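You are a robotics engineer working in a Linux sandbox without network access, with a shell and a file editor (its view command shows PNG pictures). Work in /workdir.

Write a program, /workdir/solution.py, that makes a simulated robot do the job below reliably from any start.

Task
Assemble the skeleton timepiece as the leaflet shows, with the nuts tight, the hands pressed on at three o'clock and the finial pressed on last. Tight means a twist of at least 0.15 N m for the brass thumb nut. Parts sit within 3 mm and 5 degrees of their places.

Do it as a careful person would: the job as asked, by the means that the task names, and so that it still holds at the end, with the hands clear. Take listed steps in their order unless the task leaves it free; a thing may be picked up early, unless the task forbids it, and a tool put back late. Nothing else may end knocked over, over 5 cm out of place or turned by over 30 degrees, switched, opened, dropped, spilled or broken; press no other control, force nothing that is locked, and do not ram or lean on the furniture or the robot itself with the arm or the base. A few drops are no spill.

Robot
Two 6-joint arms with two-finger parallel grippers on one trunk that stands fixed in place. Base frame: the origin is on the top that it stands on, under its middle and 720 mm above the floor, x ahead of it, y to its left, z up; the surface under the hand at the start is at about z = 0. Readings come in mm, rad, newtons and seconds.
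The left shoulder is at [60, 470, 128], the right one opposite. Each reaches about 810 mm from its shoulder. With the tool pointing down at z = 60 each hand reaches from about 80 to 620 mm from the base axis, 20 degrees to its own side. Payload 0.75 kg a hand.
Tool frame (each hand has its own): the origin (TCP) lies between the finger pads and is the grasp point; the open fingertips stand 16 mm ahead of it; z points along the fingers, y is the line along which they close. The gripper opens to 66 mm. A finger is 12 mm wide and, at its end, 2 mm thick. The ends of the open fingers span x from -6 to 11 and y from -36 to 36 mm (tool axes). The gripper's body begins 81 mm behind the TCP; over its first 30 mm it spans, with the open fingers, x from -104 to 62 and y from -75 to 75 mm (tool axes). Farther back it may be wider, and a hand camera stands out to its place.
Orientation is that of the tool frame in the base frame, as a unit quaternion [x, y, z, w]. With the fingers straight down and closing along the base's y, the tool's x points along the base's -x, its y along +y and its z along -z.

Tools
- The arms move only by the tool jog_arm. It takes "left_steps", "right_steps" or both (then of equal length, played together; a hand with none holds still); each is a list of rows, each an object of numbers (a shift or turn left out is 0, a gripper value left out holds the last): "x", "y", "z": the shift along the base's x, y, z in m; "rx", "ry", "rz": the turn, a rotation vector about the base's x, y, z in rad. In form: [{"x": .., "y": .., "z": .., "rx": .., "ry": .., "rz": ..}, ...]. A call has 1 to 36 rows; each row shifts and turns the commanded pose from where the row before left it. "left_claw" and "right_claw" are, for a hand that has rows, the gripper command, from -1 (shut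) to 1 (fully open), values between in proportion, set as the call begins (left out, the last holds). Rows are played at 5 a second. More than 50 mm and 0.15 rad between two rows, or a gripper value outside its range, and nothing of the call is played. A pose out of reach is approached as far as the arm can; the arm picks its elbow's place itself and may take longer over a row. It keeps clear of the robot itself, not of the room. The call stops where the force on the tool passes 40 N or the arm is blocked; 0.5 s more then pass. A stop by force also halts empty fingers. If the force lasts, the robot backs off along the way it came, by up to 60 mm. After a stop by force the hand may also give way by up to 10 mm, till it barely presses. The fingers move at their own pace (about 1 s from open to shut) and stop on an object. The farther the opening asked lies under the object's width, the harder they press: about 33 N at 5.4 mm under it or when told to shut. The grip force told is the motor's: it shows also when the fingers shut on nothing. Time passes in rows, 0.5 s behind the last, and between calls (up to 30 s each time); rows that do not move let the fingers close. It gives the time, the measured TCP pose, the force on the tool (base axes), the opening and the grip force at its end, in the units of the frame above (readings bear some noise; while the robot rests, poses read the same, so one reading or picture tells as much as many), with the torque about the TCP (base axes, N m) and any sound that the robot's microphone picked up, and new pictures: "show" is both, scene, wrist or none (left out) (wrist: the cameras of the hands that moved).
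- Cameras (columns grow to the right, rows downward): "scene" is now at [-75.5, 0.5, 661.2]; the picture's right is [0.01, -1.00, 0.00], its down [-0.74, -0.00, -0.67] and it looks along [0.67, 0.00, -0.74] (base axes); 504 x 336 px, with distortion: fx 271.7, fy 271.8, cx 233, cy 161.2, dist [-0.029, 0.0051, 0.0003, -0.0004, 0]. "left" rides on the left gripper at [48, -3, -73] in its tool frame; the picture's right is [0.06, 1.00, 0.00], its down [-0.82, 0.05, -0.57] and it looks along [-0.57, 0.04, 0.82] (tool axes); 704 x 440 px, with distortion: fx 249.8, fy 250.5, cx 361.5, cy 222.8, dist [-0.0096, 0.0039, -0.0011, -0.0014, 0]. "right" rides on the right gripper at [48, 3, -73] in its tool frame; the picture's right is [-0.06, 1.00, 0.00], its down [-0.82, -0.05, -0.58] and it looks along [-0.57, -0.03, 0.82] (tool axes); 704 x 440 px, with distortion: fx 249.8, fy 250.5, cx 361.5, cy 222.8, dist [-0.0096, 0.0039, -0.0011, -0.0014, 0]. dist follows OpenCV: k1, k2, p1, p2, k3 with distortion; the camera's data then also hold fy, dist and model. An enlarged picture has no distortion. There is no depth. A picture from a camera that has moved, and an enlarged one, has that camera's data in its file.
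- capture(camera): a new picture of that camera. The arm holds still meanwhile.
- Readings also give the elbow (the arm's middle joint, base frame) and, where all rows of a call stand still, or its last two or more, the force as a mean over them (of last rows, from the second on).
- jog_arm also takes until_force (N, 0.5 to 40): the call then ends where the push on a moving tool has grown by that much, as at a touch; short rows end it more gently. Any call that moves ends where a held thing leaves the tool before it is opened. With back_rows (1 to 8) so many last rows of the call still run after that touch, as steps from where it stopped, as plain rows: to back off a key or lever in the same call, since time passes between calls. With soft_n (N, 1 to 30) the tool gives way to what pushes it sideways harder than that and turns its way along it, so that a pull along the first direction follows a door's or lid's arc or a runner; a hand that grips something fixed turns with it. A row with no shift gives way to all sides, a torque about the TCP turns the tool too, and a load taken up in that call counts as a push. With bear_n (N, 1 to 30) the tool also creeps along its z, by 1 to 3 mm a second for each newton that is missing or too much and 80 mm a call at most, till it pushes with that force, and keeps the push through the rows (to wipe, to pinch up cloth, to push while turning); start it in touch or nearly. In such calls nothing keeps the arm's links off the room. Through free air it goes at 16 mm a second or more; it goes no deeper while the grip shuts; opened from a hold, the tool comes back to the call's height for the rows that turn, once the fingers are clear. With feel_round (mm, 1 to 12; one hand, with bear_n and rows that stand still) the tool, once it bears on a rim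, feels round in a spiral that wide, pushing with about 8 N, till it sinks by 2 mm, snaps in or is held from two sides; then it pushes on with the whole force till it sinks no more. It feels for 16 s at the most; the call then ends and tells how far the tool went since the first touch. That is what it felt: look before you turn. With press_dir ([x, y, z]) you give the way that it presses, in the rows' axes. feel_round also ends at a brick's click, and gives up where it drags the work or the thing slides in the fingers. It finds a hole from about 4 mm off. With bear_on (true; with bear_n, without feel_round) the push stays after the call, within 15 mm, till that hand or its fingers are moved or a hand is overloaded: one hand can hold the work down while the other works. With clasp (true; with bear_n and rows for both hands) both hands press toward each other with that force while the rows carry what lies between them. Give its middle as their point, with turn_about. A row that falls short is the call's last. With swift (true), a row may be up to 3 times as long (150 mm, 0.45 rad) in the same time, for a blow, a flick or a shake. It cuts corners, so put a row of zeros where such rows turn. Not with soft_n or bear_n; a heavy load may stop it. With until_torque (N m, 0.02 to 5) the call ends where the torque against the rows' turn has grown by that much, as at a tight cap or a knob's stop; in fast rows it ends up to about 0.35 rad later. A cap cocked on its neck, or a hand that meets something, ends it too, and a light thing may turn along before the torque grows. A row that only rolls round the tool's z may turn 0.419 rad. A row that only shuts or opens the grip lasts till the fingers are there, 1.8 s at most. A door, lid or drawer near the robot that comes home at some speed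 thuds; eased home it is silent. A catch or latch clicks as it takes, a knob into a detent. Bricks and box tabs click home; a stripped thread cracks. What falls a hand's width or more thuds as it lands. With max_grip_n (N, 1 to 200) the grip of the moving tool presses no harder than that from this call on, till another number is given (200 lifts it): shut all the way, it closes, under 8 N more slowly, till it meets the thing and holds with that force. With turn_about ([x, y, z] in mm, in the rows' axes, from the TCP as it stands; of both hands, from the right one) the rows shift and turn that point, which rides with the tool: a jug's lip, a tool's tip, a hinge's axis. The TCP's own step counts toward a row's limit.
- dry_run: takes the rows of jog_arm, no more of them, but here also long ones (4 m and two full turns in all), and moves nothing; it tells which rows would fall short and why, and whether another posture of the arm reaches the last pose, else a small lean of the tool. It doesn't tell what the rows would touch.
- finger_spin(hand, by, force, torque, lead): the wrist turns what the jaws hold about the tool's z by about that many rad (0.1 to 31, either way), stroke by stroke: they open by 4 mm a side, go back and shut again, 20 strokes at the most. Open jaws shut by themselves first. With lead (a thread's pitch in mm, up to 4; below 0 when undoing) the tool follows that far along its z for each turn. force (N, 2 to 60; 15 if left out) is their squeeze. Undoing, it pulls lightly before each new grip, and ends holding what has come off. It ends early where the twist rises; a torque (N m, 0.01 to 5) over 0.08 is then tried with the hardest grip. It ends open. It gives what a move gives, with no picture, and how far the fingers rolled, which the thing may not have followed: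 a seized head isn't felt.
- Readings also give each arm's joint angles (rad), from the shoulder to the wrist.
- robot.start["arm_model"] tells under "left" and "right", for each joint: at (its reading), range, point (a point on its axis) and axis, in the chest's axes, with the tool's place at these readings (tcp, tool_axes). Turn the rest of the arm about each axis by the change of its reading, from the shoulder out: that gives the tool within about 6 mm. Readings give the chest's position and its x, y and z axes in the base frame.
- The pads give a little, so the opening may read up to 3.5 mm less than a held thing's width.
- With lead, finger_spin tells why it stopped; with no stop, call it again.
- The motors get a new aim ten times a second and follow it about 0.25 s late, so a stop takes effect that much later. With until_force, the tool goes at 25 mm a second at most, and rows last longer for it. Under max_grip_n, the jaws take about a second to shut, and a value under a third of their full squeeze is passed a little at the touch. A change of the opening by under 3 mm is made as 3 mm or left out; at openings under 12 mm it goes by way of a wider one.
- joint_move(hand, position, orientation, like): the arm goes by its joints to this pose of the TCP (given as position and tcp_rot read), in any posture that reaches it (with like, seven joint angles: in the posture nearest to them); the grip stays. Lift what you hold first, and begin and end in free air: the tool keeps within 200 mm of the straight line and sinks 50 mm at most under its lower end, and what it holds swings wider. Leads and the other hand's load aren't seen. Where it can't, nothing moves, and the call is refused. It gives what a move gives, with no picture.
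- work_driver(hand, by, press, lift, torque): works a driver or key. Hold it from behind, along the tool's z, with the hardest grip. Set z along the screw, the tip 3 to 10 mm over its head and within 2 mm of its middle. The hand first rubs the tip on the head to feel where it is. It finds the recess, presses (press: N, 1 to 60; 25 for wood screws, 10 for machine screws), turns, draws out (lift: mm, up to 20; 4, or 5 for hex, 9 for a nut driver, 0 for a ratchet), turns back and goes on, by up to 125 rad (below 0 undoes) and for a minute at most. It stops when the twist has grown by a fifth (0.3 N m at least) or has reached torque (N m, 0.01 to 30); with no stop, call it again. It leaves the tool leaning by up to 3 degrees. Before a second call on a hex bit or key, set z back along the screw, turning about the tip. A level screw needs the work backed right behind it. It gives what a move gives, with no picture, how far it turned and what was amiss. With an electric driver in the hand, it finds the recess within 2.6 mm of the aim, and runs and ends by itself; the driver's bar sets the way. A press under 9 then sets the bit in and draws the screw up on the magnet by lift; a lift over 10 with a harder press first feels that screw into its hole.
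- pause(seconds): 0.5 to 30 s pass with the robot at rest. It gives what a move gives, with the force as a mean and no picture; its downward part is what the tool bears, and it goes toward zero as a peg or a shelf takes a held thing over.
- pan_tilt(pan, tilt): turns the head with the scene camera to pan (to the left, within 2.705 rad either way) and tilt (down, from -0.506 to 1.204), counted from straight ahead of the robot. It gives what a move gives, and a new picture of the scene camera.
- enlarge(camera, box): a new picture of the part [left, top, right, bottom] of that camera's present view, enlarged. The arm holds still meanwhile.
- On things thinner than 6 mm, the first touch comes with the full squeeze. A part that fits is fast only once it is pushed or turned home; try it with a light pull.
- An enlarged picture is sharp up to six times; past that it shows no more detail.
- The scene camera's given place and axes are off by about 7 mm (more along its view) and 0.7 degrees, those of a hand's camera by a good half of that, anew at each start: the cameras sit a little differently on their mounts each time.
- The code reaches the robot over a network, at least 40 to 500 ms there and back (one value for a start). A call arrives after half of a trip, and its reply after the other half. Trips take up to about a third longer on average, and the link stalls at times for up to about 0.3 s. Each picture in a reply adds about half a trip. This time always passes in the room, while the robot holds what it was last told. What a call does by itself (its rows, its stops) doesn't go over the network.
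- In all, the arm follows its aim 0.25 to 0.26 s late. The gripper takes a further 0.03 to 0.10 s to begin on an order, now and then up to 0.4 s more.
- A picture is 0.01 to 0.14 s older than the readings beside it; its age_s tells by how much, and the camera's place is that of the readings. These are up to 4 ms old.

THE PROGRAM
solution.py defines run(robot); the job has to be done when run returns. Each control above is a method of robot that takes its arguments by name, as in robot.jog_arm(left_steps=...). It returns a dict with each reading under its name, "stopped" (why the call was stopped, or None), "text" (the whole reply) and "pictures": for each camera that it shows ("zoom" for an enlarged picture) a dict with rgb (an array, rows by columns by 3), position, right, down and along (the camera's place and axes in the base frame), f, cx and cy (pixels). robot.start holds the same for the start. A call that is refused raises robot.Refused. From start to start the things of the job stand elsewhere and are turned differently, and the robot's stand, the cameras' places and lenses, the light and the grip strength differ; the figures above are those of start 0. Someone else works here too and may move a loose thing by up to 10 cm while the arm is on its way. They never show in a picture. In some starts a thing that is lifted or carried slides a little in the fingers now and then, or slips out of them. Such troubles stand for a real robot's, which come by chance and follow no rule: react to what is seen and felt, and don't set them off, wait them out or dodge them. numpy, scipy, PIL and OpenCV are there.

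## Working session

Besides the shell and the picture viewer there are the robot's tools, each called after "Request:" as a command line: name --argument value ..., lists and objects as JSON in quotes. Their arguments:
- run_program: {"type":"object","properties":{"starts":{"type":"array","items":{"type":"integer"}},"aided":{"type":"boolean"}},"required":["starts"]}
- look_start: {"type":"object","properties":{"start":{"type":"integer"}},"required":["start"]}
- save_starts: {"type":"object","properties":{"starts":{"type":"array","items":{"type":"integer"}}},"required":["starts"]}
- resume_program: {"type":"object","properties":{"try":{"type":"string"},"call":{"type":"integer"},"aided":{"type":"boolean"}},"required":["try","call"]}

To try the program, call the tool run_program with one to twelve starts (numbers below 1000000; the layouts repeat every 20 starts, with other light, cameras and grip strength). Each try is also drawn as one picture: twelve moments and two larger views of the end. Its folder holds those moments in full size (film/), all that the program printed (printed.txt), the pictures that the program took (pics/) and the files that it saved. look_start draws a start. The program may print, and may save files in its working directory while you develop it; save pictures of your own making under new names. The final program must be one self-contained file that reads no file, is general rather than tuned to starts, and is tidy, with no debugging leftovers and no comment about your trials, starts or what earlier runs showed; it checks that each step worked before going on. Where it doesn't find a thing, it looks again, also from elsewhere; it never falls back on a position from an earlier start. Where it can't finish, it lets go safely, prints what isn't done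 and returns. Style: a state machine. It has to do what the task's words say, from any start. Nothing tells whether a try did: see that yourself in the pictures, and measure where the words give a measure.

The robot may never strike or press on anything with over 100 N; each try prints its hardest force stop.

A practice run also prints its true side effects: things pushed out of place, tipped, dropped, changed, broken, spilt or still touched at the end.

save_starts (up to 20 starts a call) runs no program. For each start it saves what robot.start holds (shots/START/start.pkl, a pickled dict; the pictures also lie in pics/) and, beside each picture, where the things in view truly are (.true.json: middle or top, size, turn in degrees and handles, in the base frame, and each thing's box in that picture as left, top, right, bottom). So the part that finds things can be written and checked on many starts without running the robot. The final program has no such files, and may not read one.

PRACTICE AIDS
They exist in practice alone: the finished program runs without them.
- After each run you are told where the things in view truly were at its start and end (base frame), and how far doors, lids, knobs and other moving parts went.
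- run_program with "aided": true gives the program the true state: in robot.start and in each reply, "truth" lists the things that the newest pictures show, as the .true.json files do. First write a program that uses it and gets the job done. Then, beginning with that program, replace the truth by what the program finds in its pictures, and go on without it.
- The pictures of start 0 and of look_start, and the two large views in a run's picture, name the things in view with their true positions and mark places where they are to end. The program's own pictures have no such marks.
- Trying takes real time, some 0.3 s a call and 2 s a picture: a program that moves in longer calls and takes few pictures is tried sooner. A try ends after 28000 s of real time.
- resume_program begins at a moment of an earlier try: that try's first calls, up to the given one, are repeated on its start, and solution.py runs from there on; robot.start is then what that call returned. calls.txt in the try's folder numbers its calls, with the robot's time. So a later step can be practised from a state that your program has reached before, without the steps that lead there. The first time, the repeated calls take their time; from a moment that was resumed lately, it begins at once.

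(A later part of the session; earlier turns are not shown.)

```bash
cd /workdir && cat src/c_picture.py src/e_search.py
```

```text
# ---------------------------------------------------------------- pictures

class Picture:
    """A picture with its lens and the best known pose of its camera."""

    def __init__(self, data, camera):
        self.rgb = np.asarray(data["rgb"])
        self.camera = camera
        self.f = np.array([data["f"], data.get("fy", data["f"])], float)
        self.centre = np.array([data["cx"], data["cy"]], float)
        self.dist = data.get("dist")
        self.size = np.array(self.rgb.shape[1::-1])
        self.blocked = np.zeros(self.rgb.shape[:2], np.uint8)
        self.slopes = {}

    @cached_property
    def tone(self):
        return cv2.GaussianBlur(np.sqrt(self.rgb.astype(np.float32) + 12) * 20, (0, 0), 0.9)

    @property
    def eye(self):
        return self.camera[:3, 3]

    def project(self, X):
        X = (np.asarray(X, float) - self.eye) @ self.camera[:3, :3]
        depth = np.maximum(X[..., 2], 1.0)
        x, y = X[..., 0] / depth, X[..., 1] / depth
        if self.dist is not None:
            k1, k2, p1, p2 = self.dist[:4]
            r = np.minimum(x * x + y * y, 4.0)
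            k = 1 + k1 * r + k2 * r * r
            x, y = x * k + 2 * p1 * x * y + p2 * (r + 2 * x * x), y * k + p1 * (r + 2 * y * y) + 2 * p2 * x * y
        return np.stack([x, y], -1) * self.f + self.centre

    def rays(self, uv):
        xy = (np.atleast_2d(uv).astype(float) - self.centre) / self.f
        if self.dist is not None:
            xy = cv2.undistortPoints(xy[:, None], np.eye(3), np.array(self.dist, float))[:, 0]
        return unit(np.c_[xy, np.ones(len(xy))] @ self.camera[:3, :3].T)

    def on_level(self, uv, z):
        rays = self.rays(uv)
        return self.eye + rays * ((z - self.eye[2]) / np.minimum(rays[:, 2], -0.05))[:, None]

    def scale(self, point):
        """Pixels per mm at a point."""
        return self.f[0] / max((point - self.eye) @ self.camera[:3, 2], 10.0)

    def shows(self, uv, border=3):
        inside = ((uv > border) & (uv < self.size - 1 - border)).all(-1)
        index = np.clip(np.round(uv), 0, self.size - 1).astype(int)
        return inside & (self.blocked[index[..., 1], index[..., 0]] == 0)

    def covers(self, corners, point, margin):
        """Whether a point is seen within so many mm of a convex body."""
        hull = cv2.convexHull(self.project(corners).astype(np.float32))
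        return cv2.pointPolygonTest(hull, tuple(self.project(point)), True) > -margin * self.scale(point)

    def block(self, corners):
        """Leaves out the part of the picture that a convex body covers."""
        hull = cv2.convexHull(np.clip(self.project(corners), -2e4, 2e4).astype(np.int32))
        cv2.fillConvexPoly(self.blocked, hull, 1)

    def sample(self, image, uv):
        uv = uv.astype(np.float32)
        return cv2.remap(image, uv[..., 0], uv[..., 1], cv2.INTER_LINEAR, borderMode=cv2.BORDER_REPLICATE)

    def slope(self, step):
        """Edge directions (as doubled angles, saturating with contrast) at 1 / step of the size."""
        if step not in self.slopes:
            small = cv2.GaussianBlur(self.tone, (0, 0), 0.6 * step)[::step, ::step]
            gx, gy = (cv2.Sobel(small, cv2.CV_32F, i, 1 - i, scale=0.125) for i in (1, 0))
            c, s = (gx * gx - gy * gy).sum(2), 2 * (gx * gy).sum(2)
            power = np.hypot(c, s) + 1e-6
            gain = (self.blocked[::step, ::step] == 0) / (np.sqrt(power) * (np.sqrt(power) + 5))
            self.slopes[step] = np.dstack([c * gain, s * gain]).astype(np.float32)
        return self.slopes[step]

    def nearest_edges(self, uv, normals, reach):
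        """For each point, the offset along its normal to the likeliest edge, and that edge's strength."""
        k = np.arange(-reach - 1.5, reach + 1.51, 0.5)
        line = uv[:, None] + k[None, :, None] * normals[:, None]
        side = 1.2 * normals[:, None, ::-1] * [-1, 1]
        before, middle, after = (self.sample(self.tone, line + o * side) for o in (-1, 0, 1))
        profile = (before + middle + after) / 3
        g = np.linalg.norm(profile[:, 2:] - profile[:, :-2], axis=2)
        askew = np.linalg.norm(after - before, axis=2)[:, 2:-2] / 2.4
        k, inner = k[2:-2], g[:, 1:-1]
        peak = (inner >= g[:, :-2]) & (inner >= g[:, 2:]) & (askew < 0.8 * inner)
        merit = np.where(peak, inner / (inner + 12) * np.exp(-0.5 * (k / (0.7 * reach)) ** 2), 0)
        i, j = np.arange(len(uv)), merit.argmax(1)
        a, b, c = g[i, j], g[i, j + 1], g[i, j + 2]
        offset = k[j] + np.clip(0.25 * (a - c) / np.minimum(a - 2 * b + c, -1e-6), -0.3, 0.3)
        return offset, np.where(merit[i, j] > 0, b, 0)


class Outline:
    """The edges that a shape at pose T should show in one picture."""

    def __init__(self, picture, solids, T, screens=()):
        X, tangents, firm = visible_edges(solids, T, picture.eye)
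        X, tangents = apply(T, X), tangents @ T[:3, :3].T
        uv = picture.project(X)
        seen = picture.shows(uv)
        for other, where in screens:
            seen[seen] = ~hidden(other, where, X[seen], picture.eye, 0.8)
        self.X, self.uv, self.firm = X[seen], uv[seen], firm[seen]
        along = unit(picture.project(self.X + 0.05 * tangents[seen]) - self.uv)
        self.normals = along[:, ::-1] * [-1, 1]
        self.picture = picture

    def best_shift(self, reach, step):
        """The shift in pixels, within reach, that lays the outline on edges, and how well it does."""
        if len(self.uv) < 8:
            return np.zeros(2), -1.0
        field = self.picture.slope(step)
        n = int(np.ceil(reach / step))
        field = cv2.copyMakeBorder(field, n + 1, n + 1, n + 1, n + 1, cv2.BORDER_CONSTANT)
        doubled = np.c_[self.normals[:, 0] ** 2 - self.normals[:, 1] ** 2, 2 * self.normals.prod(1)].astype(np.float32)
        total = np.zeros((2 * n + 1, 2 * n + 1), np.float32)
        for (u, v), d in zip(np.round(self.uv / step).astype(int) + 1, doubled):
            total += field[v:v + 2 * n + 1, u:u + 2 * n + 1] @ d
        v, u = np.unravel_index(total.argmax(), total.shape)
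        return (np.array([u, v]) - n) * float(step), float(total[v, u]) / (len(self.uv) + 10)

    def measure(self, reach, pivot):
        """Offsets to the picture's edges (pixels), their weights, and their rates under a twist."""
        picture = self.picture
        if len(self.uv) == 0:
            return np.zeros(0), np.zeros(0), np.zeros((0, 6))
        offset, strength = picture.nearest_edges(self.uv, self.normals, reach)
        weight = np.where(strength > 2.5, strength / (strength + 6), 0)
        rate = np.stack([((picture.project(self.X + 0.01 * e) - self.uv) * self.normals).sum(1) * 100
                         for e in (EX, EY, EZ)], 1)
        return offset, weight, np.c_[cross(self.X - pivot, rate), rate]


class Fit:
    """A shape's pose as fitted to edges, the share of its outline that met one, and its information matrix."""

    def __init__(self, T, support, information, pivot, count):
        self.T, self.support, self.information, self.pivot, self.count = T, support, information, pivot, count


def stiffness(turns, shifts, axes=np.eye(3)):
    """The information matrix of a prior with these deviations about and along the given axes."""
    frame = np.kron(np.eye(2), axes)
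    return frame @ np.diag(1 / np.r_[np.ones(3) * turns, np.ones(3) * shifts] ** 2) @ frame.T


def fit_edges(pictures, solids, T, centre, prior, reaches, screens=(), expected=None):
    """Refines the pose T of a shape so that its edges lie on those in the pictures.

    `centre` is the point of the shape that it turns about, `prior` holds it near the
    pose `expected`, and `reaches` lists how far edges are sought in each round (pixels).
    """
    expected = T if expected is None else expected
    for reach in reaches:
        pivot = apply(T, centre)
        outlines = [Outline(picture, solids, T, screens) for picture in pictures]
        offset, weight, J = (np.concatenate(m) for m in zip(*[outline.measure(reach, pivot) for outline in outlines]))
        error = np.r_[rotvec(T[:3, :3] @ expected[:3, :3].T), pivot - apply(expected, centre)]
        twist = np.zeros(6)
        for spread in (max(reach / 2, 0.8), max(reach / 4, 0.6), max(reach / 6, 0.5)):
            w = weight / (1 + ((J @ twist - offset) / spread) ** 2) ** 2 / (1 + spread ** 2)
            information = J.T @ (J * w[:, None])
            twist = np.linalg.solve(information + prior, J.T @ (w * offset) - prior @ error)
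        T = moved(T, twist, pivot)
    met = (weight > 0) * np.exp(-0.5 * (J @ twist - offset) ** 2)
    due = np.where(np.concatenate([outline.firm for outline in outlines]), 1, 0.35)
    return Fit(T, float(met @ due / (due @ due + 5)), information, apply(T, centre), len(offset))


def seek_edges(picture, solids, guesses, centre, prior, reach, screens=(), keep=3, expected=None):
    """Slides each guessed pose across the view by up to `reach` mm, and refines the best few."""
    scale = picture.scale(apply(guesses[0], centre))
    step = int(np.clip(round(0.35 * scale), 1, 4))
    ranked = []
    for T in guesses:
        shift, merit = Outline(picture, solids, T, screens).best_shift(reach * scale, step)
        point = apply(T, centre)
        ray = picture.rays(picture.project(point) + shift)[0]
        ranked.append((merit, pose(picture.eye + ray * np.linalg.norm(point - picture.eye) - point) @ T))
    ranked.sort(key=lambda item: -item[0])
    reaches = (2 + 1.5 * step, 2 + step, 3, 2, 2)
    fits = [fit_edges([picture], solids, T, centre, prior, reaches, screens, expected) for _, T in ranked[:keep]]
    return max(fits, key=lambda fit: fit.support)


# ----------------------------------------------------------- finding things

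def ramp(x, zero, one):
    return np.clip((x - zero) / (one - zero), 0, 1)


def grown(mask, radius):
    return cv2.distanceTransform((mask == 0).astype(np.uint8), cv2.DIST_L2, 5) <= radius


def bulky(mask, density):
    """The parts of a mask that are far larger than any part of the timepiece."""
    return grown(~grown(~mask, 38 * density), 40 * density) & mask


def mat_colour(picture):
    """The colour of the blue mat in a picture, or None if too little of it shows."""
    rgb = picture.rgb[::4, ::4].reshape(-1, 3).astype(float)
    blue = (rgb[:, 2] > 1.2 * rgb[:, 0]) & (rgb[:, 2] > 0.97 * rgb[:, 1]) & (rgb[:, 1] > 55)
    return np.median(rgb[blue], axis=0) if blue.mean() > 0.04 else None


class Plan:
    """A picture laid out on a level round a point, each cell rated as brass, steel, dark or ground."""

    def __init__(self, picture, mat, centre, half, density):
        self.picture, self.level, self.density = picture, centre[2], density
        self.origin = centre[:2] - half
        x, y = np.meshgrid(*[np.arange(low, high, 1 / density) for low, high in zip(self.origin, centre[:2] + half)])
        self.points = np.dstack([x, y, np.full(x.shape, self.level)]).astype(np.float32)
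        uv = picture.project(self.points)
        self.seen = picture.shows(uv, 0)
        blur = max(0.5 * picture.f[0] / (picture.eye[2] - self.level) / density, 0.5)
        rgb = picture.sample(cv2.GaussianBlur(picture.rgb.astype(np.float32), (0, 0), blur), uv)
        r, g, b = np.moveaxis(np.log((rgb + 6) / np.float32(mat + 6)), 2, 0)
        red, yellow = ramp(r - g, 0.06, 0.18), ramp(r - b, 0.78, 1.05)
        dark = ramp(r, -0.8, -1.15) * (1 - red * yellow)
        share = np.dstack([red * yellow, red * (1 - yellow) * (1 - dark), dark, (1 - red) * (1 - dark)])
        self.ground = share[..., GROUND] * self.seen
        self.blue = (self.ground > 0.7) & (b - g > -0.25)
        self.worth = (share - 0.4 * share[..., GROUND:] - np.float32([0.3, 0.1, 0.3, 0.35])) * self.seen[..., None]

    def cells(self, X):
        eye = self.picture.eye
        X = eye + (X - eye) * ((self.level - eye[2]) / np.minimum(X[:, 2:] - eye[2], -20))
        return (X[:, :2] - self.origin) * self.density

    def stamp(self, kind, T):
        """A painting of a part at pose T with ground round it, and the cell where its corner lies."""
        eye, border = apply(inv(T), self.picture.eye), int(np.ceil((1.5 + 0.08 * kind.radius) * self.density))
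        cells = self.cells(apply(T, kind.corners))
        corner = np.floor(cells.min(0)).astype(int) - border
        image = np.zeros(tuple((np.ceil(cells.max(0)).astype(int) - corner + border + 1)[::-1]) + (4,), np.float32)

        def outline(X):
            return cv2.convexHull(np.round((self.cells(apply(T, X)) - corner) * 8).astype(np.int32))

        for solid, corners in sorted(kind.painted, key=lambda item: -abs(eye[2] - (item[0].z0 + item[0].z1) / 2)):
            outlines = [outline(corners)]
            if solid.bore:
                outlines.append(outline(ring(solid.bore, solid.z1 if eye[2] > solid.z0 else solid.z0, 16)))
            cv2.fillPoly(image, outlines, tuple(np.eye(4)[solid.colour]), shift=3)
            if 0 < solid.bore < 5:
                cv2.fillConvexPoly(image, outlines[1], (0, 0.3, 0.7, 0), shift=3)
        body = image.sum(2)
        image[..., GROUND] = cv2.dilate(body, np.ones((2 * border + 1,) * 2, np.uint8)) - body
        return image, corner

    def match(self, kind, T, reach):
        """Slides a part's painting by up to `reach` mm; gives the area that it explains (mm2) and its pose."""
        stamp, corner = self.stamp(kind, T)
        n = int(np.ceil(reach * self.density))
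        shift = np.float32([[1, 0, n - corner[0]], [0, 1, n - corner[1]]])
        window = cv2.warpAffine(self.worth, shift, (stamp.shape[1] + 2 * n, stamp.shape[0] + 2 * n), flags=cv2.INTER_NEAREST)
        _, best, _, place = cv2.minMaxLoc(cv2.matchTemplate(window, stamp, cv2.TM_CCORR))
        height = self.picture.eye[2]
        nearness = (height - apply(T, kind.centre)[2]) / (height - self.level)
        return best / self.density ** 2, pose(np.r_[(np.array(place) - n) / self.density * nearness, 0]) @ T

    def most(self, kind, T):
        """The area that a part's painting at pose T could explain at best."""
        return (self.stamp(kind, T)[0] @ [0.7, 0.9, 0.7, 0.25]).sum() / self.density ** 2

    def level_at(self, point):
        """The height of what lies round a point: the mat, the table, or something between."""
        near = (np.linalg.norm(self.points[..., :2] - point[:2], axis=2) < 32) & (self.ground > 0.7)
        return MAT * (self.blue[near].sum() + 1) / (near.sum() + 1)

    def covered(self, things, margin=4):
        """The cells that these things cover in this view."""
        mask = np.zeros(self.seen.shape, np.uint8)
        for thing in things:
            for corners in thing.kind.lumps:
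                cv2.fillConvexPoly(mask, cv2.convexHull(np.round(self.cells(apply(thing.T, corners))).astype(np.int32)), 1)
        return grown(mask, margin * self.density)

    def strange(self):
        """How surely each cell shows something other than ground."""
        return (ramp(self.ground, 0.7, 0.3) * self.seen).astype(np.float32)

    def small(self):
        """The same, without bulky things and long straight ones."""
        strange, length = self.strange(), int(85 * self.density) | 1
        closed = cv2.morphologyEx(strange, cv2.MORPH_CLOSE, np.ones((3, 3), np.uint8))
        slight = ~bulky((closed > 0.5) | ~self.seen, self.density)
        straight = [cv2.morphologyEx(closed * slight, cv2.MORPH_OPEN, np.ones(shape, np.uint8)) for shape in ((1, length), (length, 1))]
        return np.maximum(strange - cv2.dilate(np.maximum(*straight), np.ones((3, 3), np.uint8)), 0) * slight

    def within(self, reach):
        return np.linalg.norm(self.points - self.picture.eye, axis=2) < reach

    def spots(self, things, reach):
        """Points near the middle of the view where something small and unknown stands out, and how much."""
        small = self.small() * ~self.covered(things)
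        fine, broad = (cv2.GaussianBlur(small, (0, 0), width * self.density) for width in (4, 12))
        merit = (fine + 0.5 * broad) * self.within(reach) * (fine > 0.3)
        while merit.max() > 0:
            best = np.unravel_index(merit.argmax(), merit.shape)
            yield self.points[best].astype(float), float(fine[best])
            cv2.circle(merit, (int(best[1]), int(best[0])), int(24 * self.density), 0, -1)


def postures(kind, tilts):
    """Rotations of a part, spread over these tilts."""
    spins = np.arange(0, 2 * np.pi, np.pi / 4 if np.sin(max(tilts)) > 0.01 else np.pi / 12) if kind.keyed and kind is not DIAL else [0]
    for tilt in tilts:
        if tilt <= np.pi / 2 + 0.01 or not kind.reversible:
            for way in np.linspace(0, 2 * np.pi, max(1, round((32 if len(tilts) == 1 else 16) * np.sin(tilt))), endpoint=False):
                for spin in spins:
                    yield rot(tilt * np.array([np.cos(way), np.sin(way), 0])) @ rot(EZ * spin)


def resting(kind, R, eye, point, level):
    """The pose of a part, turned by R, that touches a level and has its middle on the ray from the eye to a point."""
    height = level - ((kind.corners - kind.centre) @ R[2]).min()
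    middle = eye + (point - eye) * (height - eye[2]) / (point[2] - eye[2])
    return pose(middle - R @ kind.centre, R)


def best_matches(plan, kind, point, tilts, reach, count):
    """The poses in which a part, lying about a point, best explains the colours there, each after its merit."""
    level = plan.level_at(point)

    def attempt(R, near, reach):
        return plan.match(kind, resting(kind, R, plan.picture.eye, near, level), reach)

    matches = []
    for area, T in sorted((attempt(R, point, reach) for R in postures(kind, tilts)), key=lambda match: -match[0]):
        if len(matches) < count and all(angle(T[:3, 2], other[:3, 2]) > 0.6 for _, other in matches):
            matches.append((area, T))
    for step in (0.2, 0.1, 0.05) * (len(tilts) > 1):
        for i, (_, T) in enumerate(matches):
            turns = np.vstack([np.zeros(3), T[:3, :3].T[:2 + kind.keyed], -T[:3, :3].T[:2 + kind.keyed]]) * step
            matches[i] = max((attempt(rot(v) @ T[:3, :3], apply(T, kind.centre), 3) for v in turns), key=lambda match: match[0])
    return matches


def refine(picture, kind, T, screens=(), reach=2.5, tilt=0.08, depth=5):
    """Fits a part's edges, starting from a pose that may be some mm and degrees off."""
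    middle, (x, y, z) = apply(T, kind.centre), T[:3, :3].T
    away = unit(middle - picture.eye)
    axes = [tilt * x, tilt * y] * (tilt > 0.03) + [0.09 * z] * (kind.keyed and kind is not DIAL)
    turns = [np.zeros(3)] + axes + [-v for v in axes]
    guesses = [moved(T, np.r_[v, d * away], middle) for v in turns for d in (-depth, 0, depth)]
    prior = stiffness([tilt + 0.005, tilt + 0.005, 0.1], 4, T[:3, :3])
    return seek_edges(picture, kind.solids, guesses, kind.centre, prior, reach, screens)


def turn_dial(picture, T):
    """The dial's pose turned so that its x points at the red numeral, or None if that doesn't show."""
    X = np.stack([ring(r, DIAL.height, 720) for r in np.arange(14, 25.1, 0.5)])
    uv = picture.project(apply(T, X))
    rgb, seen = picture.sample(picture.rgb.astype(np.float32), uv) + 10, picture.shows(uv)
    red, light = np.log(rgb[..., 0] / rgb[..., 1]), rgb[..., 0] / np.median(rgb[..., 0])
    ink = ramp(red - np.median(red), 0.2, 0.45) * seen * (light > 0.45)
    toward = np.tensordot(ink, unit(X[..., :2]), 2)
    if np.linalg.norm(toward) < max(36, 0.7 * ink.sum()):
        return None
    strokes = cv2.morphologyEx(np.tile(light[-6:], 3), cv2.MORPH_BLACKHAT, np.ones((1, 15), np.uint8))[:, 720:1440]
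    strokes = cv2.GaussianBlur(np.tile((strokes * seen[-6:]).mean(0), 3)[None].astype(np.float32), (0, 0), 1.5)[0, 720:1440]
    near = int(round(np.degrees(heading(toward)) * 2)) + np.arange(-14, 15)
    ticks = [60 * hour for hour in range(12) if hour % 3]
    return T @ turn(EZ * rad(near[strokes[(near[:, None] + ticks) % 720].sum(1).argmax()] / 2))


class Guess:
    """A part that may lie in a picture, with how well its edges and its colours agree."""

    def __init__(self, plan, kind, T, screens, tilt):
        fit = refine(plan.picture, kind, T, screens, tilt=tilt)
        for wider in (0.25, 0.15) * (tilt > 0):
            if 0.4 < fit.support / kind.plainness < 0.8:
                fit = max(fit, refine(plan.picture, kind, fit.T, screens, tilt=wider), key=lambda fit: fit.support)
        turned = turn_dial(plan.picture, fit.T) if kind is DIAL else None
        self.kind, self.T = kind, fit.T if turned is None else turned
        area = plan.match(kind, fit.T, 1)[0]
        lowest = apply(fit.T, kind.corners)[:, 2].min()
        likeness = np.sqrt(ramp(area / plan.most(kind, fit.T) / kind.vividness, 0.4, 0.9))
        plausible = likeness * (TABLE - 9 < lowest < MAT + 12)
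        self.trust = fit.support / kind.plainness * plausible * (1 if tilt == 0 and fit.T[2, 2] > 0 else 0.85)
        self.merit = self.trust ** 6 * area


class Sighting:
    """A close picture of a point where a part may lie."""

    def __init__(self, picture, mat, point):
        self.picture, self.mat, self.point = picture, mat, point

    def identify(self, kinds, others, tipped):
        """The best guess at which of these kinds of part it is, standing flat or (if `tipped`) lying anyhow."""
        plan = Plan(self.picture, self.mat, self.point, 75, 1.25)
        others = [thing for thing in others if np.linalg.norm(thing.middle - self.point) < 70 + thing.kind.radius]
        plan.worth[plan.covered(others, 0)] *= 0.2
        screens = [(thing.kind.solids, thing.T) for thing in others]
        matches = []
        for kind in kinds:
            reach = min(30, 10 + kind.radius)
            ways = [([0], 1, 0)] + [([np.pi], 1, 0)] * (kind is NUT or tipped and kind is not BELL and not kind.reversible)
            if kind is BELL:
                ways.append((rad([0, 20]), 1, 0.08))
            elif tipped:
                ways += [([0], 1, 0.25), (rad([90]), 1, 0.08), (rad(np.arange(20, 161, 20)), 3, 0.08)]
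            for tilts, count, leeway in ways:
                for area, T in best_matches(plan, kind, self.point, tilts, reach, count):
                    likeness = area / plan.most(kind, T) / kind.vividness
                    if likeness > 0.5:
                        matches.append((min(likeness, 1.2) * np.sqrt(area), kind, T, leeway))
        matches.sort(key=lambda match: -match[0])
        guesses = [Guess(plan, kind, T, screens, leeway) for _, kind, T, leeway in matches[:12 if tipped else 7]]
        best = max(guesses, key=lambda guess: guess.merit, default=None)
        return best and max((guess for guess in guesses if guess.kind is best.kind), key=lambda guess: guess.trust)


def seek_bridge(picture, mat, near, reach, others):
    """Looks for the bridge in a wide picture; gives its fit or None."""
    plan, T = Plan(picture, mat, near[:3, 3], reach + 140, 0.4), near
    plan.worth[plan.covered(others)] = 0
    for reach, turns in (reach, np.arange(-1.56, 1.57, 0.06)), (8, np.arange(-0.04, 0.05, 0.01)):
        area, T = max((plan.match(BRIDGE, T @ turn(EZ * a), reach) for a in turns), key=lambda match: match[0])
    if area < 2000:
        return None
    return max((fit_edges([picture], BRIDGE.solids, T @ turn(EZ * a), BRIDGE.centre, stiffness(0.02, 8), (5, 4, 3, 2, 2))
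                for a in (0, np.pi)), key=lambda fit: fit.support)
```

```bash
cd /workdir && cat src/f_arm.py src/g_plate.py
```

```text
# -------------------------------------------------------------------- arms

class Mishap(Exception):
    """A step went wrong in a way that can be tried again."""


JOINTS = [0, 1, 3, 4, 5, 6]
JERKS = np.array([1.5, 3, 5, 1, 1, 1.5]) / 1000
OPEN = 66
TIP = np.array([2.5, 0, 16])


def tool_axes(bearing, lean):
    """The fingers point down, leaning out along a bearing; the camera is on the side behind that bearing."""
    return rot(EZ * bearing) @ rot(EY * (np.pi - lean))


def finger_section(back, opening, side):
    """The four corners of a finger, so far back from its tip (tool frame)."""
    near, far = 7.4 + 0.2 * back + 0.9 * max(back - 52, 0), -2.4 - 0.35 * back
    inner, outer = opening / 2 + 0.1 * back, opening / 2 + 1.6 + 0.46 * back
    return np.array([[x, side * y, TIP[2] - back] for x in (near, far) for y in (inner, outer)])


def finger_edges(opening):
    lines = []
    for side in (-1, 1):
        tip, back = finger_section(0, opening, side), finger_section(30, opening, side)
        for A, B, n in (tip[1], back[1], 16), (tip[2], back[2], 14), (tip[0], tip[2], 10):
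            lines.append((A + 0.06 * (B - A), A + 0.94 * (B - A), n))
    return [Lines(lines)]


class Arm:
    """One arm: its kinematics, its joints' friction, its gripper and its camera.

    Joint angles are those that the motors read; poses are true ones, as far as `errors`
    (six joint offsets, a small turn of the camera and a small shift of the hand) is known.
    """

    def __init__(self, robot, side):
        self.robot, self.side = robot, side
        start, model = robot.start, robot.start["arm_model"][side]
        points = np.array(model["point"])[JOINTS]
        upper = points[2] - points[1]
        self.shoulder = points[1] + start["chest position"]
        self.links = np.linalg.norm([upper, points[4] - points[2], model["tcp"] - points[4]], axis=1)
        self.sign = np.sign(model["axis"][0][2])
        self.knee = np.arctan2(cross(model["axis"][1], EZ) @ upper, upper[2]) - model["at"][1]
        self.range = np.array(model["range"])[JOINTS]
        self.range[2, 0], self.range[3], self.range[4, 0] = self.knee + 0.25, (-1.9, 1.9), 0.2
        self.errors = np.zeros(12)
        self.note(start)
        self.lose_aim()
        self.friction = np.array([6, 13, 9, 2, 2.5, 4.5]) / 1000
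        self.told_mount = inv(self.forward(self.q)) @ self.told_camera(start["pictures"][side])
        self.mount = self.told_mount
        self.wide = Picture(start["pictures"][side], self.camera())
        self.mat = np.array([85.0, 120.0, 150.0])

    # Kinematics

    def forward(self, q):
        waist = rot(EZ * self.sign * q[0])
        upper, fore = waist @ rot(EY * (q[1] + self.knee)), waist @ rot(EY * (q[1] + q[2]))
        hand = fore @ rot(EZ * self.sign * q[3]) @ rot(EY * q[4]) @ rot(EZ * self.sign * q[5])
        return pose(self.shoulder + np.c_[upper[:, 2], fore[:, 2], hand[:, 2]] @ self.links, hand)

    def inverse(self, T):
        """Joint angles for a pose or an array of poses; out of reach, the arm is stretched."""
        R, (a, b, c) = T[..., :3, :3], self.links
        x, y, z = np.moveaxis(T[..., :3, 3] - c * R[..., 2] - self.shoulder, -1, 0)
        waist = np.arctan2(y, x)
        bend = np.arccos(np.clip((x * x + y * y + z * z - a * a - b * b) / (2 * a * b), -1, 1))
        upper = np.arctan2(np.hypot(x, y), z) - np.arctan2(b * np.sin(bend), a + b * np.cos(bend))
        M = Rotation.from_euler("ZY", np.stack([waist, upper + bend], -1)).inv().as_matrix() @ R
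        return np.stack([self.sign * waist, upper - self.knee, bend + self.knee,
                         self.sign * np.arctan2(M[..., 1, 2], M[..., 0, 2]), np.arccos(np.clip(M[..., 2, 2], -1, 1)),
                         self.sign * np.arctan2(M[..., 2, 1], -M[..., 2, 0])], -1)

    def joints(self, T):
        return self.inverse(T @ pose(-self.errors[9:])) - self.errors[:6]

    def leeway(self, T):
        """How far the joints are from their limits at a pose (negative: out of reach)."""
        q = self.joints(T)
        return np.minimum(q - self.range[:, 0], self.range[:, 1] - q).min(-1)

    def tool(self, q=None):
        return self.forward((self.q if q is None else q) + self.errors[:6]) @ pose(self.errors[9:])

    def camera(self, errors=None):
        errors = self.errors if errors is None else errors
        return self.forward(self.q + errors[:6]) @ moved(self.mount, errors[6:], TIP)

    def bearing(self, point):
        return heading(point - self.shoulder)

    # Moving

    def ask(self, control, **arguments):
        try:
            return getattr(self.robot, control)(**arguments)
        except self.robot.Refused as refusal:
            raise Mishap(f"{control} was refused: {refusal}") from refusal

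    def note(self, reply):
        side = self.side
        self.q = self.inverse(pose(reply[side + "_position"], Rotation.from_quat(reply[side + "_tcp_rot"]).as_matrix()))
        self.opening = reply[side + "_grip_width"]
        self.force, self.torque = np.array(reply[side + "_wrist_force"]), np.array(reply[side + "_torque"])
        self.stopped, self.text = reply["stopped"], reply["text"]

    def command(self, aims, opening=None, **options):
        """Sends the motors' aim through these joint angles."""
        rows, before = [], self.forward(self.aim)
        for aim in aims:
            after = self.forward(aim)
            step = np.r_[(after[:3, 3] - before[:3, 3]) / 1000, rotvec(after[:3, :3] @ before[:3, :3].T)]
            n = int(max(np.linalg.norm(step[:3]) / 0.049, np.linalg.norm(step[3:]) / 0.149)) + 1
            rows += [dict(zip(("x", "y", "z", "rx", "ry", "rz"), map(float, step / n)))] * n
            before = after
        if opening is not None:
            options[self.side + "_claw"] = float(np.clip(2 * opening / OPEN - 1, -1, 1))
        self.aim = aims[-1]
        for first in range(0, len(rows), 36):
            self.note(self.ask("jog_arm", **{self.side + "_steps": rows[first:first + 36]}, **options))
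            if self.stopped:
                self.lose_aim()
                raise Mishap(self.stopped)

    def lose_aim(self):
        """After the robot has moved its aim by itself, takes it to be where the arm is."""
        self.aim, self.due, self.sure, self.way = self.q.copy(), self.q.copy(), False, np.zeros(6)

    def fix_aim(self):
        """In free air, sets the motors' aim to a known pose."""
        T = self.forward(self.aim)
        self.note(self.ask("joint_move", hand=self.side, position=T[:3, 3].tolist(), like=np.insert(self.aim, 2, 0).tolist(),
                           orientation=Rotation.from_matrix(T[:3, :3]).as_quat().tolist()))
        self.due, self.sure, self.way = self.q.copy(), True, np.zeros(6)

    def play(self, q):
        """How far each joint trails its aim; the shoulder's friction grows with its load."""
        wrist = self.forward(q) @ pose(-self.links[2] * EZ)
        return self.friction * [1, 0.42 + np.hypot(*(wrist[:3, 3] - self.shoulder)[:2]) / 900, 1, 1, 1, 1]

    def follow(self, path, opening=None, touching=False, **options):
        """Moves the joints through a path. A joint that turns back is first led across its friction.

        A joint that stays still is relieved of its strain, so that it doesn't creep.
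        The path begins where the joints are or, when `touching` something, where they would be without it.
        """
        aims, aim, q = [], self.aim, self.due if touching else self.q
        moving = np.abs(path - q).max(0) > 1e-9
        for goal in path:
            step = goal - q
            step[(np.abs(step) < 0.0007) & (step * self.way <= 0)] = 0
            way = moving * np.where(step == 0, self.way, np.sign(step))
            aim, q, self.way = aim + step + (way - self.way) * self.play(goal), q + step, way
            aims.append(aim)
        self.due = q
        self.command(aims, opening, **options)

    def line(self, start, end, pace=45):
        """Joint angles along a straight move, `pace` mm or less to a row."""
        shift, twist = end[:3, 3] - start[:3, 3], rotvec(end[:3, :3] @ start[:3, :3].T)
        n = int(max(np.linalg.norm(shift) / pace, np.linalg.norm(twist) / 0.13)) + 1
        poses = np.array([pose(start[:3, 3] + s * shift, rot(s * twist) @ start[:3, :3]) for s in np.arange(1, n + 1) / n])
        if self.leeway(poses).min() < -0.12:
            raise Mishap("the way is out of reach")
        return list(self.joints(poses))

    def arc(self, start, end):
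        """Joint angles along an even move of all joints."""
        coarse = np.array([self.forward(q) for q in np.linspace(start, end, 9)])
        length = np.linalg.norm(np.diff(coarse[:, :3, 3], axis=0), axis=1).max() * 8
        twist = max(np.linalg.norm(rotvec(B[:3, :3] @ A[:3, :3].T)) for A, B in zip(coarse, coarse[1:])) * 8
        return list(np.linspace(start, end, int(max(length / 46, twist / 0.14)) + 2)[1:])

    def travel(self, T, opening=None):
        """Swings the arm to a pose, never lower on the way than a straight line would be."""
        if not self.sure:
            self.fix_aim()
        path = self.arc(self.q, self.joints(T))
        poses = np.array([self.tool(q) for q in path])
        poses[:, 2, 3] = np.maximum(poses[:, 2, 3], np.linspace(self.tool()[2, 3], T[2, 3], len(path) + 1)[1:])
        self.follow([high if leeway > 0 else q for q, high, leeway in zip(path, self.joints(poses), self.leeway(poses))], opening)

    def glide(self, T, pace=45, opening=None):
        self.follow(self.line(self.tool(), T, pace), opening)

    def steer(self, T, points, slack=1.0, gain=1.0):
        """A short move that brings some points of the tool to where pose T has them, in height within the slack.

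        The big joints move in jerks, so they are left still where the others can make up for them.
        """
        def error(q):
            tool = self.tool(q)
            miss = (apply(tool, points) - apply(T, points)) / [0.2, 0.2, slack]
            return np.r_[miss.ravel(), rotvec(tool @ inv(T)) / [0.005, 0.005, 0.012]]

        goal = self.joints(T)
        J = np.stack([error(goal + 1e-4 * e) / 1e-4 for e in np.eye(6)], 1)
        risk, plans = ((J * JERKS) ** 2).sum(0), []
        for still in product((False, True), repeat=6):
            still, miss = np.array(still), self.q - goal
            miss[~still] = np.linalg.lstsq(J[:, ~still], -J[:, still] @ miss[still], rcond=None)[0]
            plans.append((((J @ miss) ** 2).sum() + risk[~still].sum(), goal + miss))
        self.inch(self.q, self.q + gain * (min(plans, key=lambda plan: plan[0])[1] - self.q))

    def sink(self, depth, point, touching=False):
        """Lowers a point of the tool by the shoulder alone, which keeps it closely in line."""
        start, shoulder = self.due if touching else self.q, np.eye(6)[1]
        rate = (apply(self.tool(start), point) - apply(self.tool(start + 1e-4 * shoulder), point))[2] / 1e-4
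        self.inch(start, start + shoulder * depth / rate, touching)

    def inch(self, start, end, touching=False):
        rows = int(np.linalg.norm((self.tool(start) - self.tool(end))[:3, 3]) / 5) + 2
        self.follow(list(np.linspace(start, end, rows)[1:]) + [end], touching=touching)

    def stir(self, size=1.0):
        """Circles the fingertips in a widening spiral, pressing down a little harder."""
        s = np.linspace(0, 1, 19)[1:]
        radius, phase = size * (0.35 + 0.65 * s), 6 * np.pi * s
        shifts = np.c_[0 * s, 0.005 * s, 0 * s, 0.022 * radius * np.sin(phase), 0.014 * radius * np.cos(phase), 0 * s]
        rest = shifts[-1] * np.eye(6)[1]
        self.due = self.due + rest
        self.command(list(self.aim + shifts) + [self.aim + rest])

    def set_fingers(self, opening, **options):
        self.command([self.aim], opening, **options)

    def gauge_friction(self):
        """Rocks all joints to and fro, and takes their friction from how far they trail."""
        here, lags = self.aim, []
        for way in (1, -1, 1, -1):
            self.command([here - way * 0.035] * 2 + [here - way * 0.02, here - way * 0.01, here, here])
            lags.append(way * (here - self.q))
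        found = np.clip(np.mean(lags, axis=0) * self.friction / self.play(here), 0.001, 0.025)
        self.friction = self.friction + [0.75, 0.75, 0.35, 0.5, 0.3, 0.6] * (found - self.friction)
        self.way = -np.ones(6)
        trace('friction', self.friction * 1000)  #dev

    # Seeing

    @staticmethod
    def told_camera(data):
        return pose(data["position"], square_up(np.c_[data["right"], data["down"], data["along"]]))

    def picture(self, X=None, masked=True):
        """A new picture: the whole view, or an enlargement that takes in the points X."""
        if X is None:
            data = self.ask("capture", camera=self.side)["pictures"][self.side]
        else:
            data = self.ask("enlarge", camera=self.side, box=self.box(X))["pictures"]["zoom"]
        self.q = self.inverse(self.told_camera(data) @ inv(self.told_mount))
        picture = Picture(data, self.camera())
        if masked:
            self.mask_fingers(picture)
        if X is None:
            mat = mat_colour(picture)
            self.mat = self.mat if mat is None else mat
        return picture

    def box(self, X):
        self.wide.camera, size = self.camera(), self.wide.size
        uv = np.clip(self.wide.project(X), 0, size)
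        span = np.ceil(size * np.clip((np.ptp(uv, axis=0) / size).max(), 1 / 6, 1)).astype(int)
        corner = np.clip((uv.min(0) + uv.max(0) - span) / 2, 0, size - span).astype(int)
        return [int(v) for v in np.r_[corner, corner + span]]

    def mask_fingers(self, picture):
        for side in (-1, 1):
            for backs in (-0.6, 50), (50, 72):
                sections = np.vstack([finger_section(back, self.opening - 0.8, side) for back in backs])
                sections += [[0.7, 0, 0], [0.7, 1.2 * side, 0], [-0.7, 0, 0], [-0.7, 1.2 * side, 0]] * 2
                picture.block(apply(self.tool(), sections))

    def find_mount(self):
        """Finds where the camera truly sits, from the fingertips' outline at two openings."""
        views = []
        for opening in (24, OPEN):
            self.set_fingers(opening)
            span = TIP + [[x, y, 0] for x in (-28, 22) for y in (-self.opening / 2 - 22, self.opening / 2 + 22)]
            views.append((self.picture(apply(self.tool(), span), masked=False), self.opening))
        tool, prior = self.tool(), stiffness(0.001, 8)
        toward = unit(apply(tool, TIP) - self.camera()[:3, 3])
        guesses = [pose(toward * depth) @ tool for depth in np.arange(-12, 12.1, 1.5)]
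        fits = [seek_edges(picture, finger_edges(opening), guesses, TIP, prior, 12) for picture, opening in views]
        if min(fit.support for fit in fits) < 0.5:
            raise Mishap("the fingertips were not made out")
        weights = [fit.information[3:, 3:] for fit in fits]
        tip = np.linalg.solve(sum(weights), sum(w @ fit.pivot for w, fit in zip(weights, fits)))
        self.mount = pose(TIP - apply(inv(tool), tip)) @ self.mount

    def viewpoint(self, point, distance, bearing, lean, slant):
        """The tool's pose from which the camera sees a point at a slant to the fingers."""
        R = tool_axes(bearing, lean)
        return pose(point - R @ (self.mount[:3, 3] + distance * rot(-slant * EY) @ EZ), R)


# ------------------------------------------------- the plate and calibration

PLATE_MARKS = PLATE_BODY[1:] + PLATE_POSTS


def seek_plate(picture, mat, shape, near, reach):
    """Looks for the plate in a wide picture, within reach of a pose; gives its fit or None."""
    plan, T = Plan(picture, mat, near[:3, 3], reach + 190, 0.35), near
    for reach, step in (reach, 0.12), (20, 0.03):
        area, T = max((plan.match(PLATE, T @ turn(EZ * k * step), reach) for k in range(-4, 5)), key=lambda m: m[0])
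    if area < 9000:
        return None
    scale = picture.scale(T[:3, 3])
    reaches = np.round(np.array([12, 12, 9, 6, 4, 3]) * scale) + 1
    fit = fit_edges([picture], PLATE_BODY[:1], T, np.zeros(3), stiffness(0.05, 15), reaches)
    guesses = [fit.T @ pose(shift) for shift in np.vstack([np.zeros(3), 5 * np.eye(3), -5 * np.eye(3)])]
    fit = max((fit_edges([picture], PLATE_BODY[:1] + shape, T, np.zeros(3), stiffness(0.05, 10), (6, 5, 4, 3, 3, 2)) for T in guesses),
              key=lambda fit: fit.support)
    return fit if fit.support > 0.6 else None


class Tracker:
    """Follows the plate, with what is mounted on it, through one arm's pictures taken near one post."""

    def __init__(self, arm, shape, T, tip):
        self.arm, self.shape, self.T, self.tip = arm, shape, T, tip
        self.doubt, self.tool = np.linalg.inv(stiffness(0.02, 4)), None

    def update(self, picture, screens):
        tool = self.arm.tool()
        gone = 0 if self.tool is None else np.linalg.norm((tool - self.tool)[:3, 3]) + 60 * np.linalg.norm(rotvec(tool @ inv(self.tool)))
        doubt = self.doubt + np.linalg.inv(stiffness(0.004, 0.5 + 0.025 * gone))
        reach = min(3 * np.sqrt(doubt.diagonal()[3:].max()), 12)
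        away = unit(apply(self.T, self.tip) - picture.eye)
        guesses = [pose(away * depth) @ self.T for depth in (np.arange(-7, 8, 3.5) if reach > 6 else [0])]
        fit = seek_edges(picture, self.shape, guesses, self.tip, np.linalg.inv(doubt), reach, screens, 3, self.T)
        trace('plate', fit.support, fit.count, apply(fit.T, self.tip) - apply(self.T, self.tip), np.degrees(rotvec(fit.T))) if fit.support < 0.6 or np.abs(apply(fit.T, self.tip) - apply(self.T, self.tip)).max() > 0.8 else 0; mark((PLATE, fit.T))  #dev
        if fit.support > 0.42:
            self.T, self.tool, self.doubt = fit.T, tool, np.linalg.inv(np.linalg.inv(doubt) + fit.information / 3)
        return fit.support > 0.42


class Calibration:
    """Learns the arms' errors and the plate's place from views of the plate (a Kalman filter)."""

    def __init__(self, arms):
        self.arms = arms
        self.x = np.zeros(3 + 12 * len(arms))
        self.P = np.diag(np.r_[500, 500, 1, np.tile([0.03, 0.02, 0.02, 0.05, 0.03, 0.05] + [0.007] * 3 + [1.2] * 3, len(arms))] ** 2)

    @staticmethod
    def plate_at(x):
        return pose([x[0], x[1], PLATE_LEVEL], rot(EZ * x[2]))

    def forget_plate(self):
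        self.P[:3], self.P[:, :3] = 0, 0
        self.P[:3, :3] = np.diag([500.0, 500, 1]) ** 2

    def share(self, arm):
        first = 3 + 12 * self.arms.index(arm)
        return slice(first, first + 12)

    def learn(self, arm, fit):
        """Takes in a fit of the plate in the arm's latest picture; gives the plate's pose."""
        seen, pivot, own = inv(arm.camera()) @ fit.T, apply(inv(fit.T), fit.pivot), self.share(arm)

        def misfit(x):
            T, plate = arm.camera(x[own]) @ seen, self.plate_at(x)
            return np.r_[rotvec(T[:3, :3] @ plate[:3, :3].T), apply(T, pivot) - apply(plate, pivot)]

        x = self.x
        for _ in range(4):
            r = misfit(x)
            H = np.stack([(misfit(x + 1e-5 * e) - r) / 1e-5 for e in np.eye(len(x))], 1)
            jitter = H[:, own][:, :6] * [0.002, 0.002, 0.002, 0.004, 0.003, 0.008]
            noise = 2 * np.linalg.inv(fit.information + stiffness(1, 300)) + jitter @ jitter.T
            gain = self.P @ H.T @ np.linalg.inv(H @ self.P @ H.T + noise)
            x = self.x - gain @ (r + H @ (self.x - x))
        self.x, self.P = x, self.P - gain @ H @ self.P
        for each in self.arms:
            each.errors = x[self.share(each)]
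        return self.plate_at(x)
```

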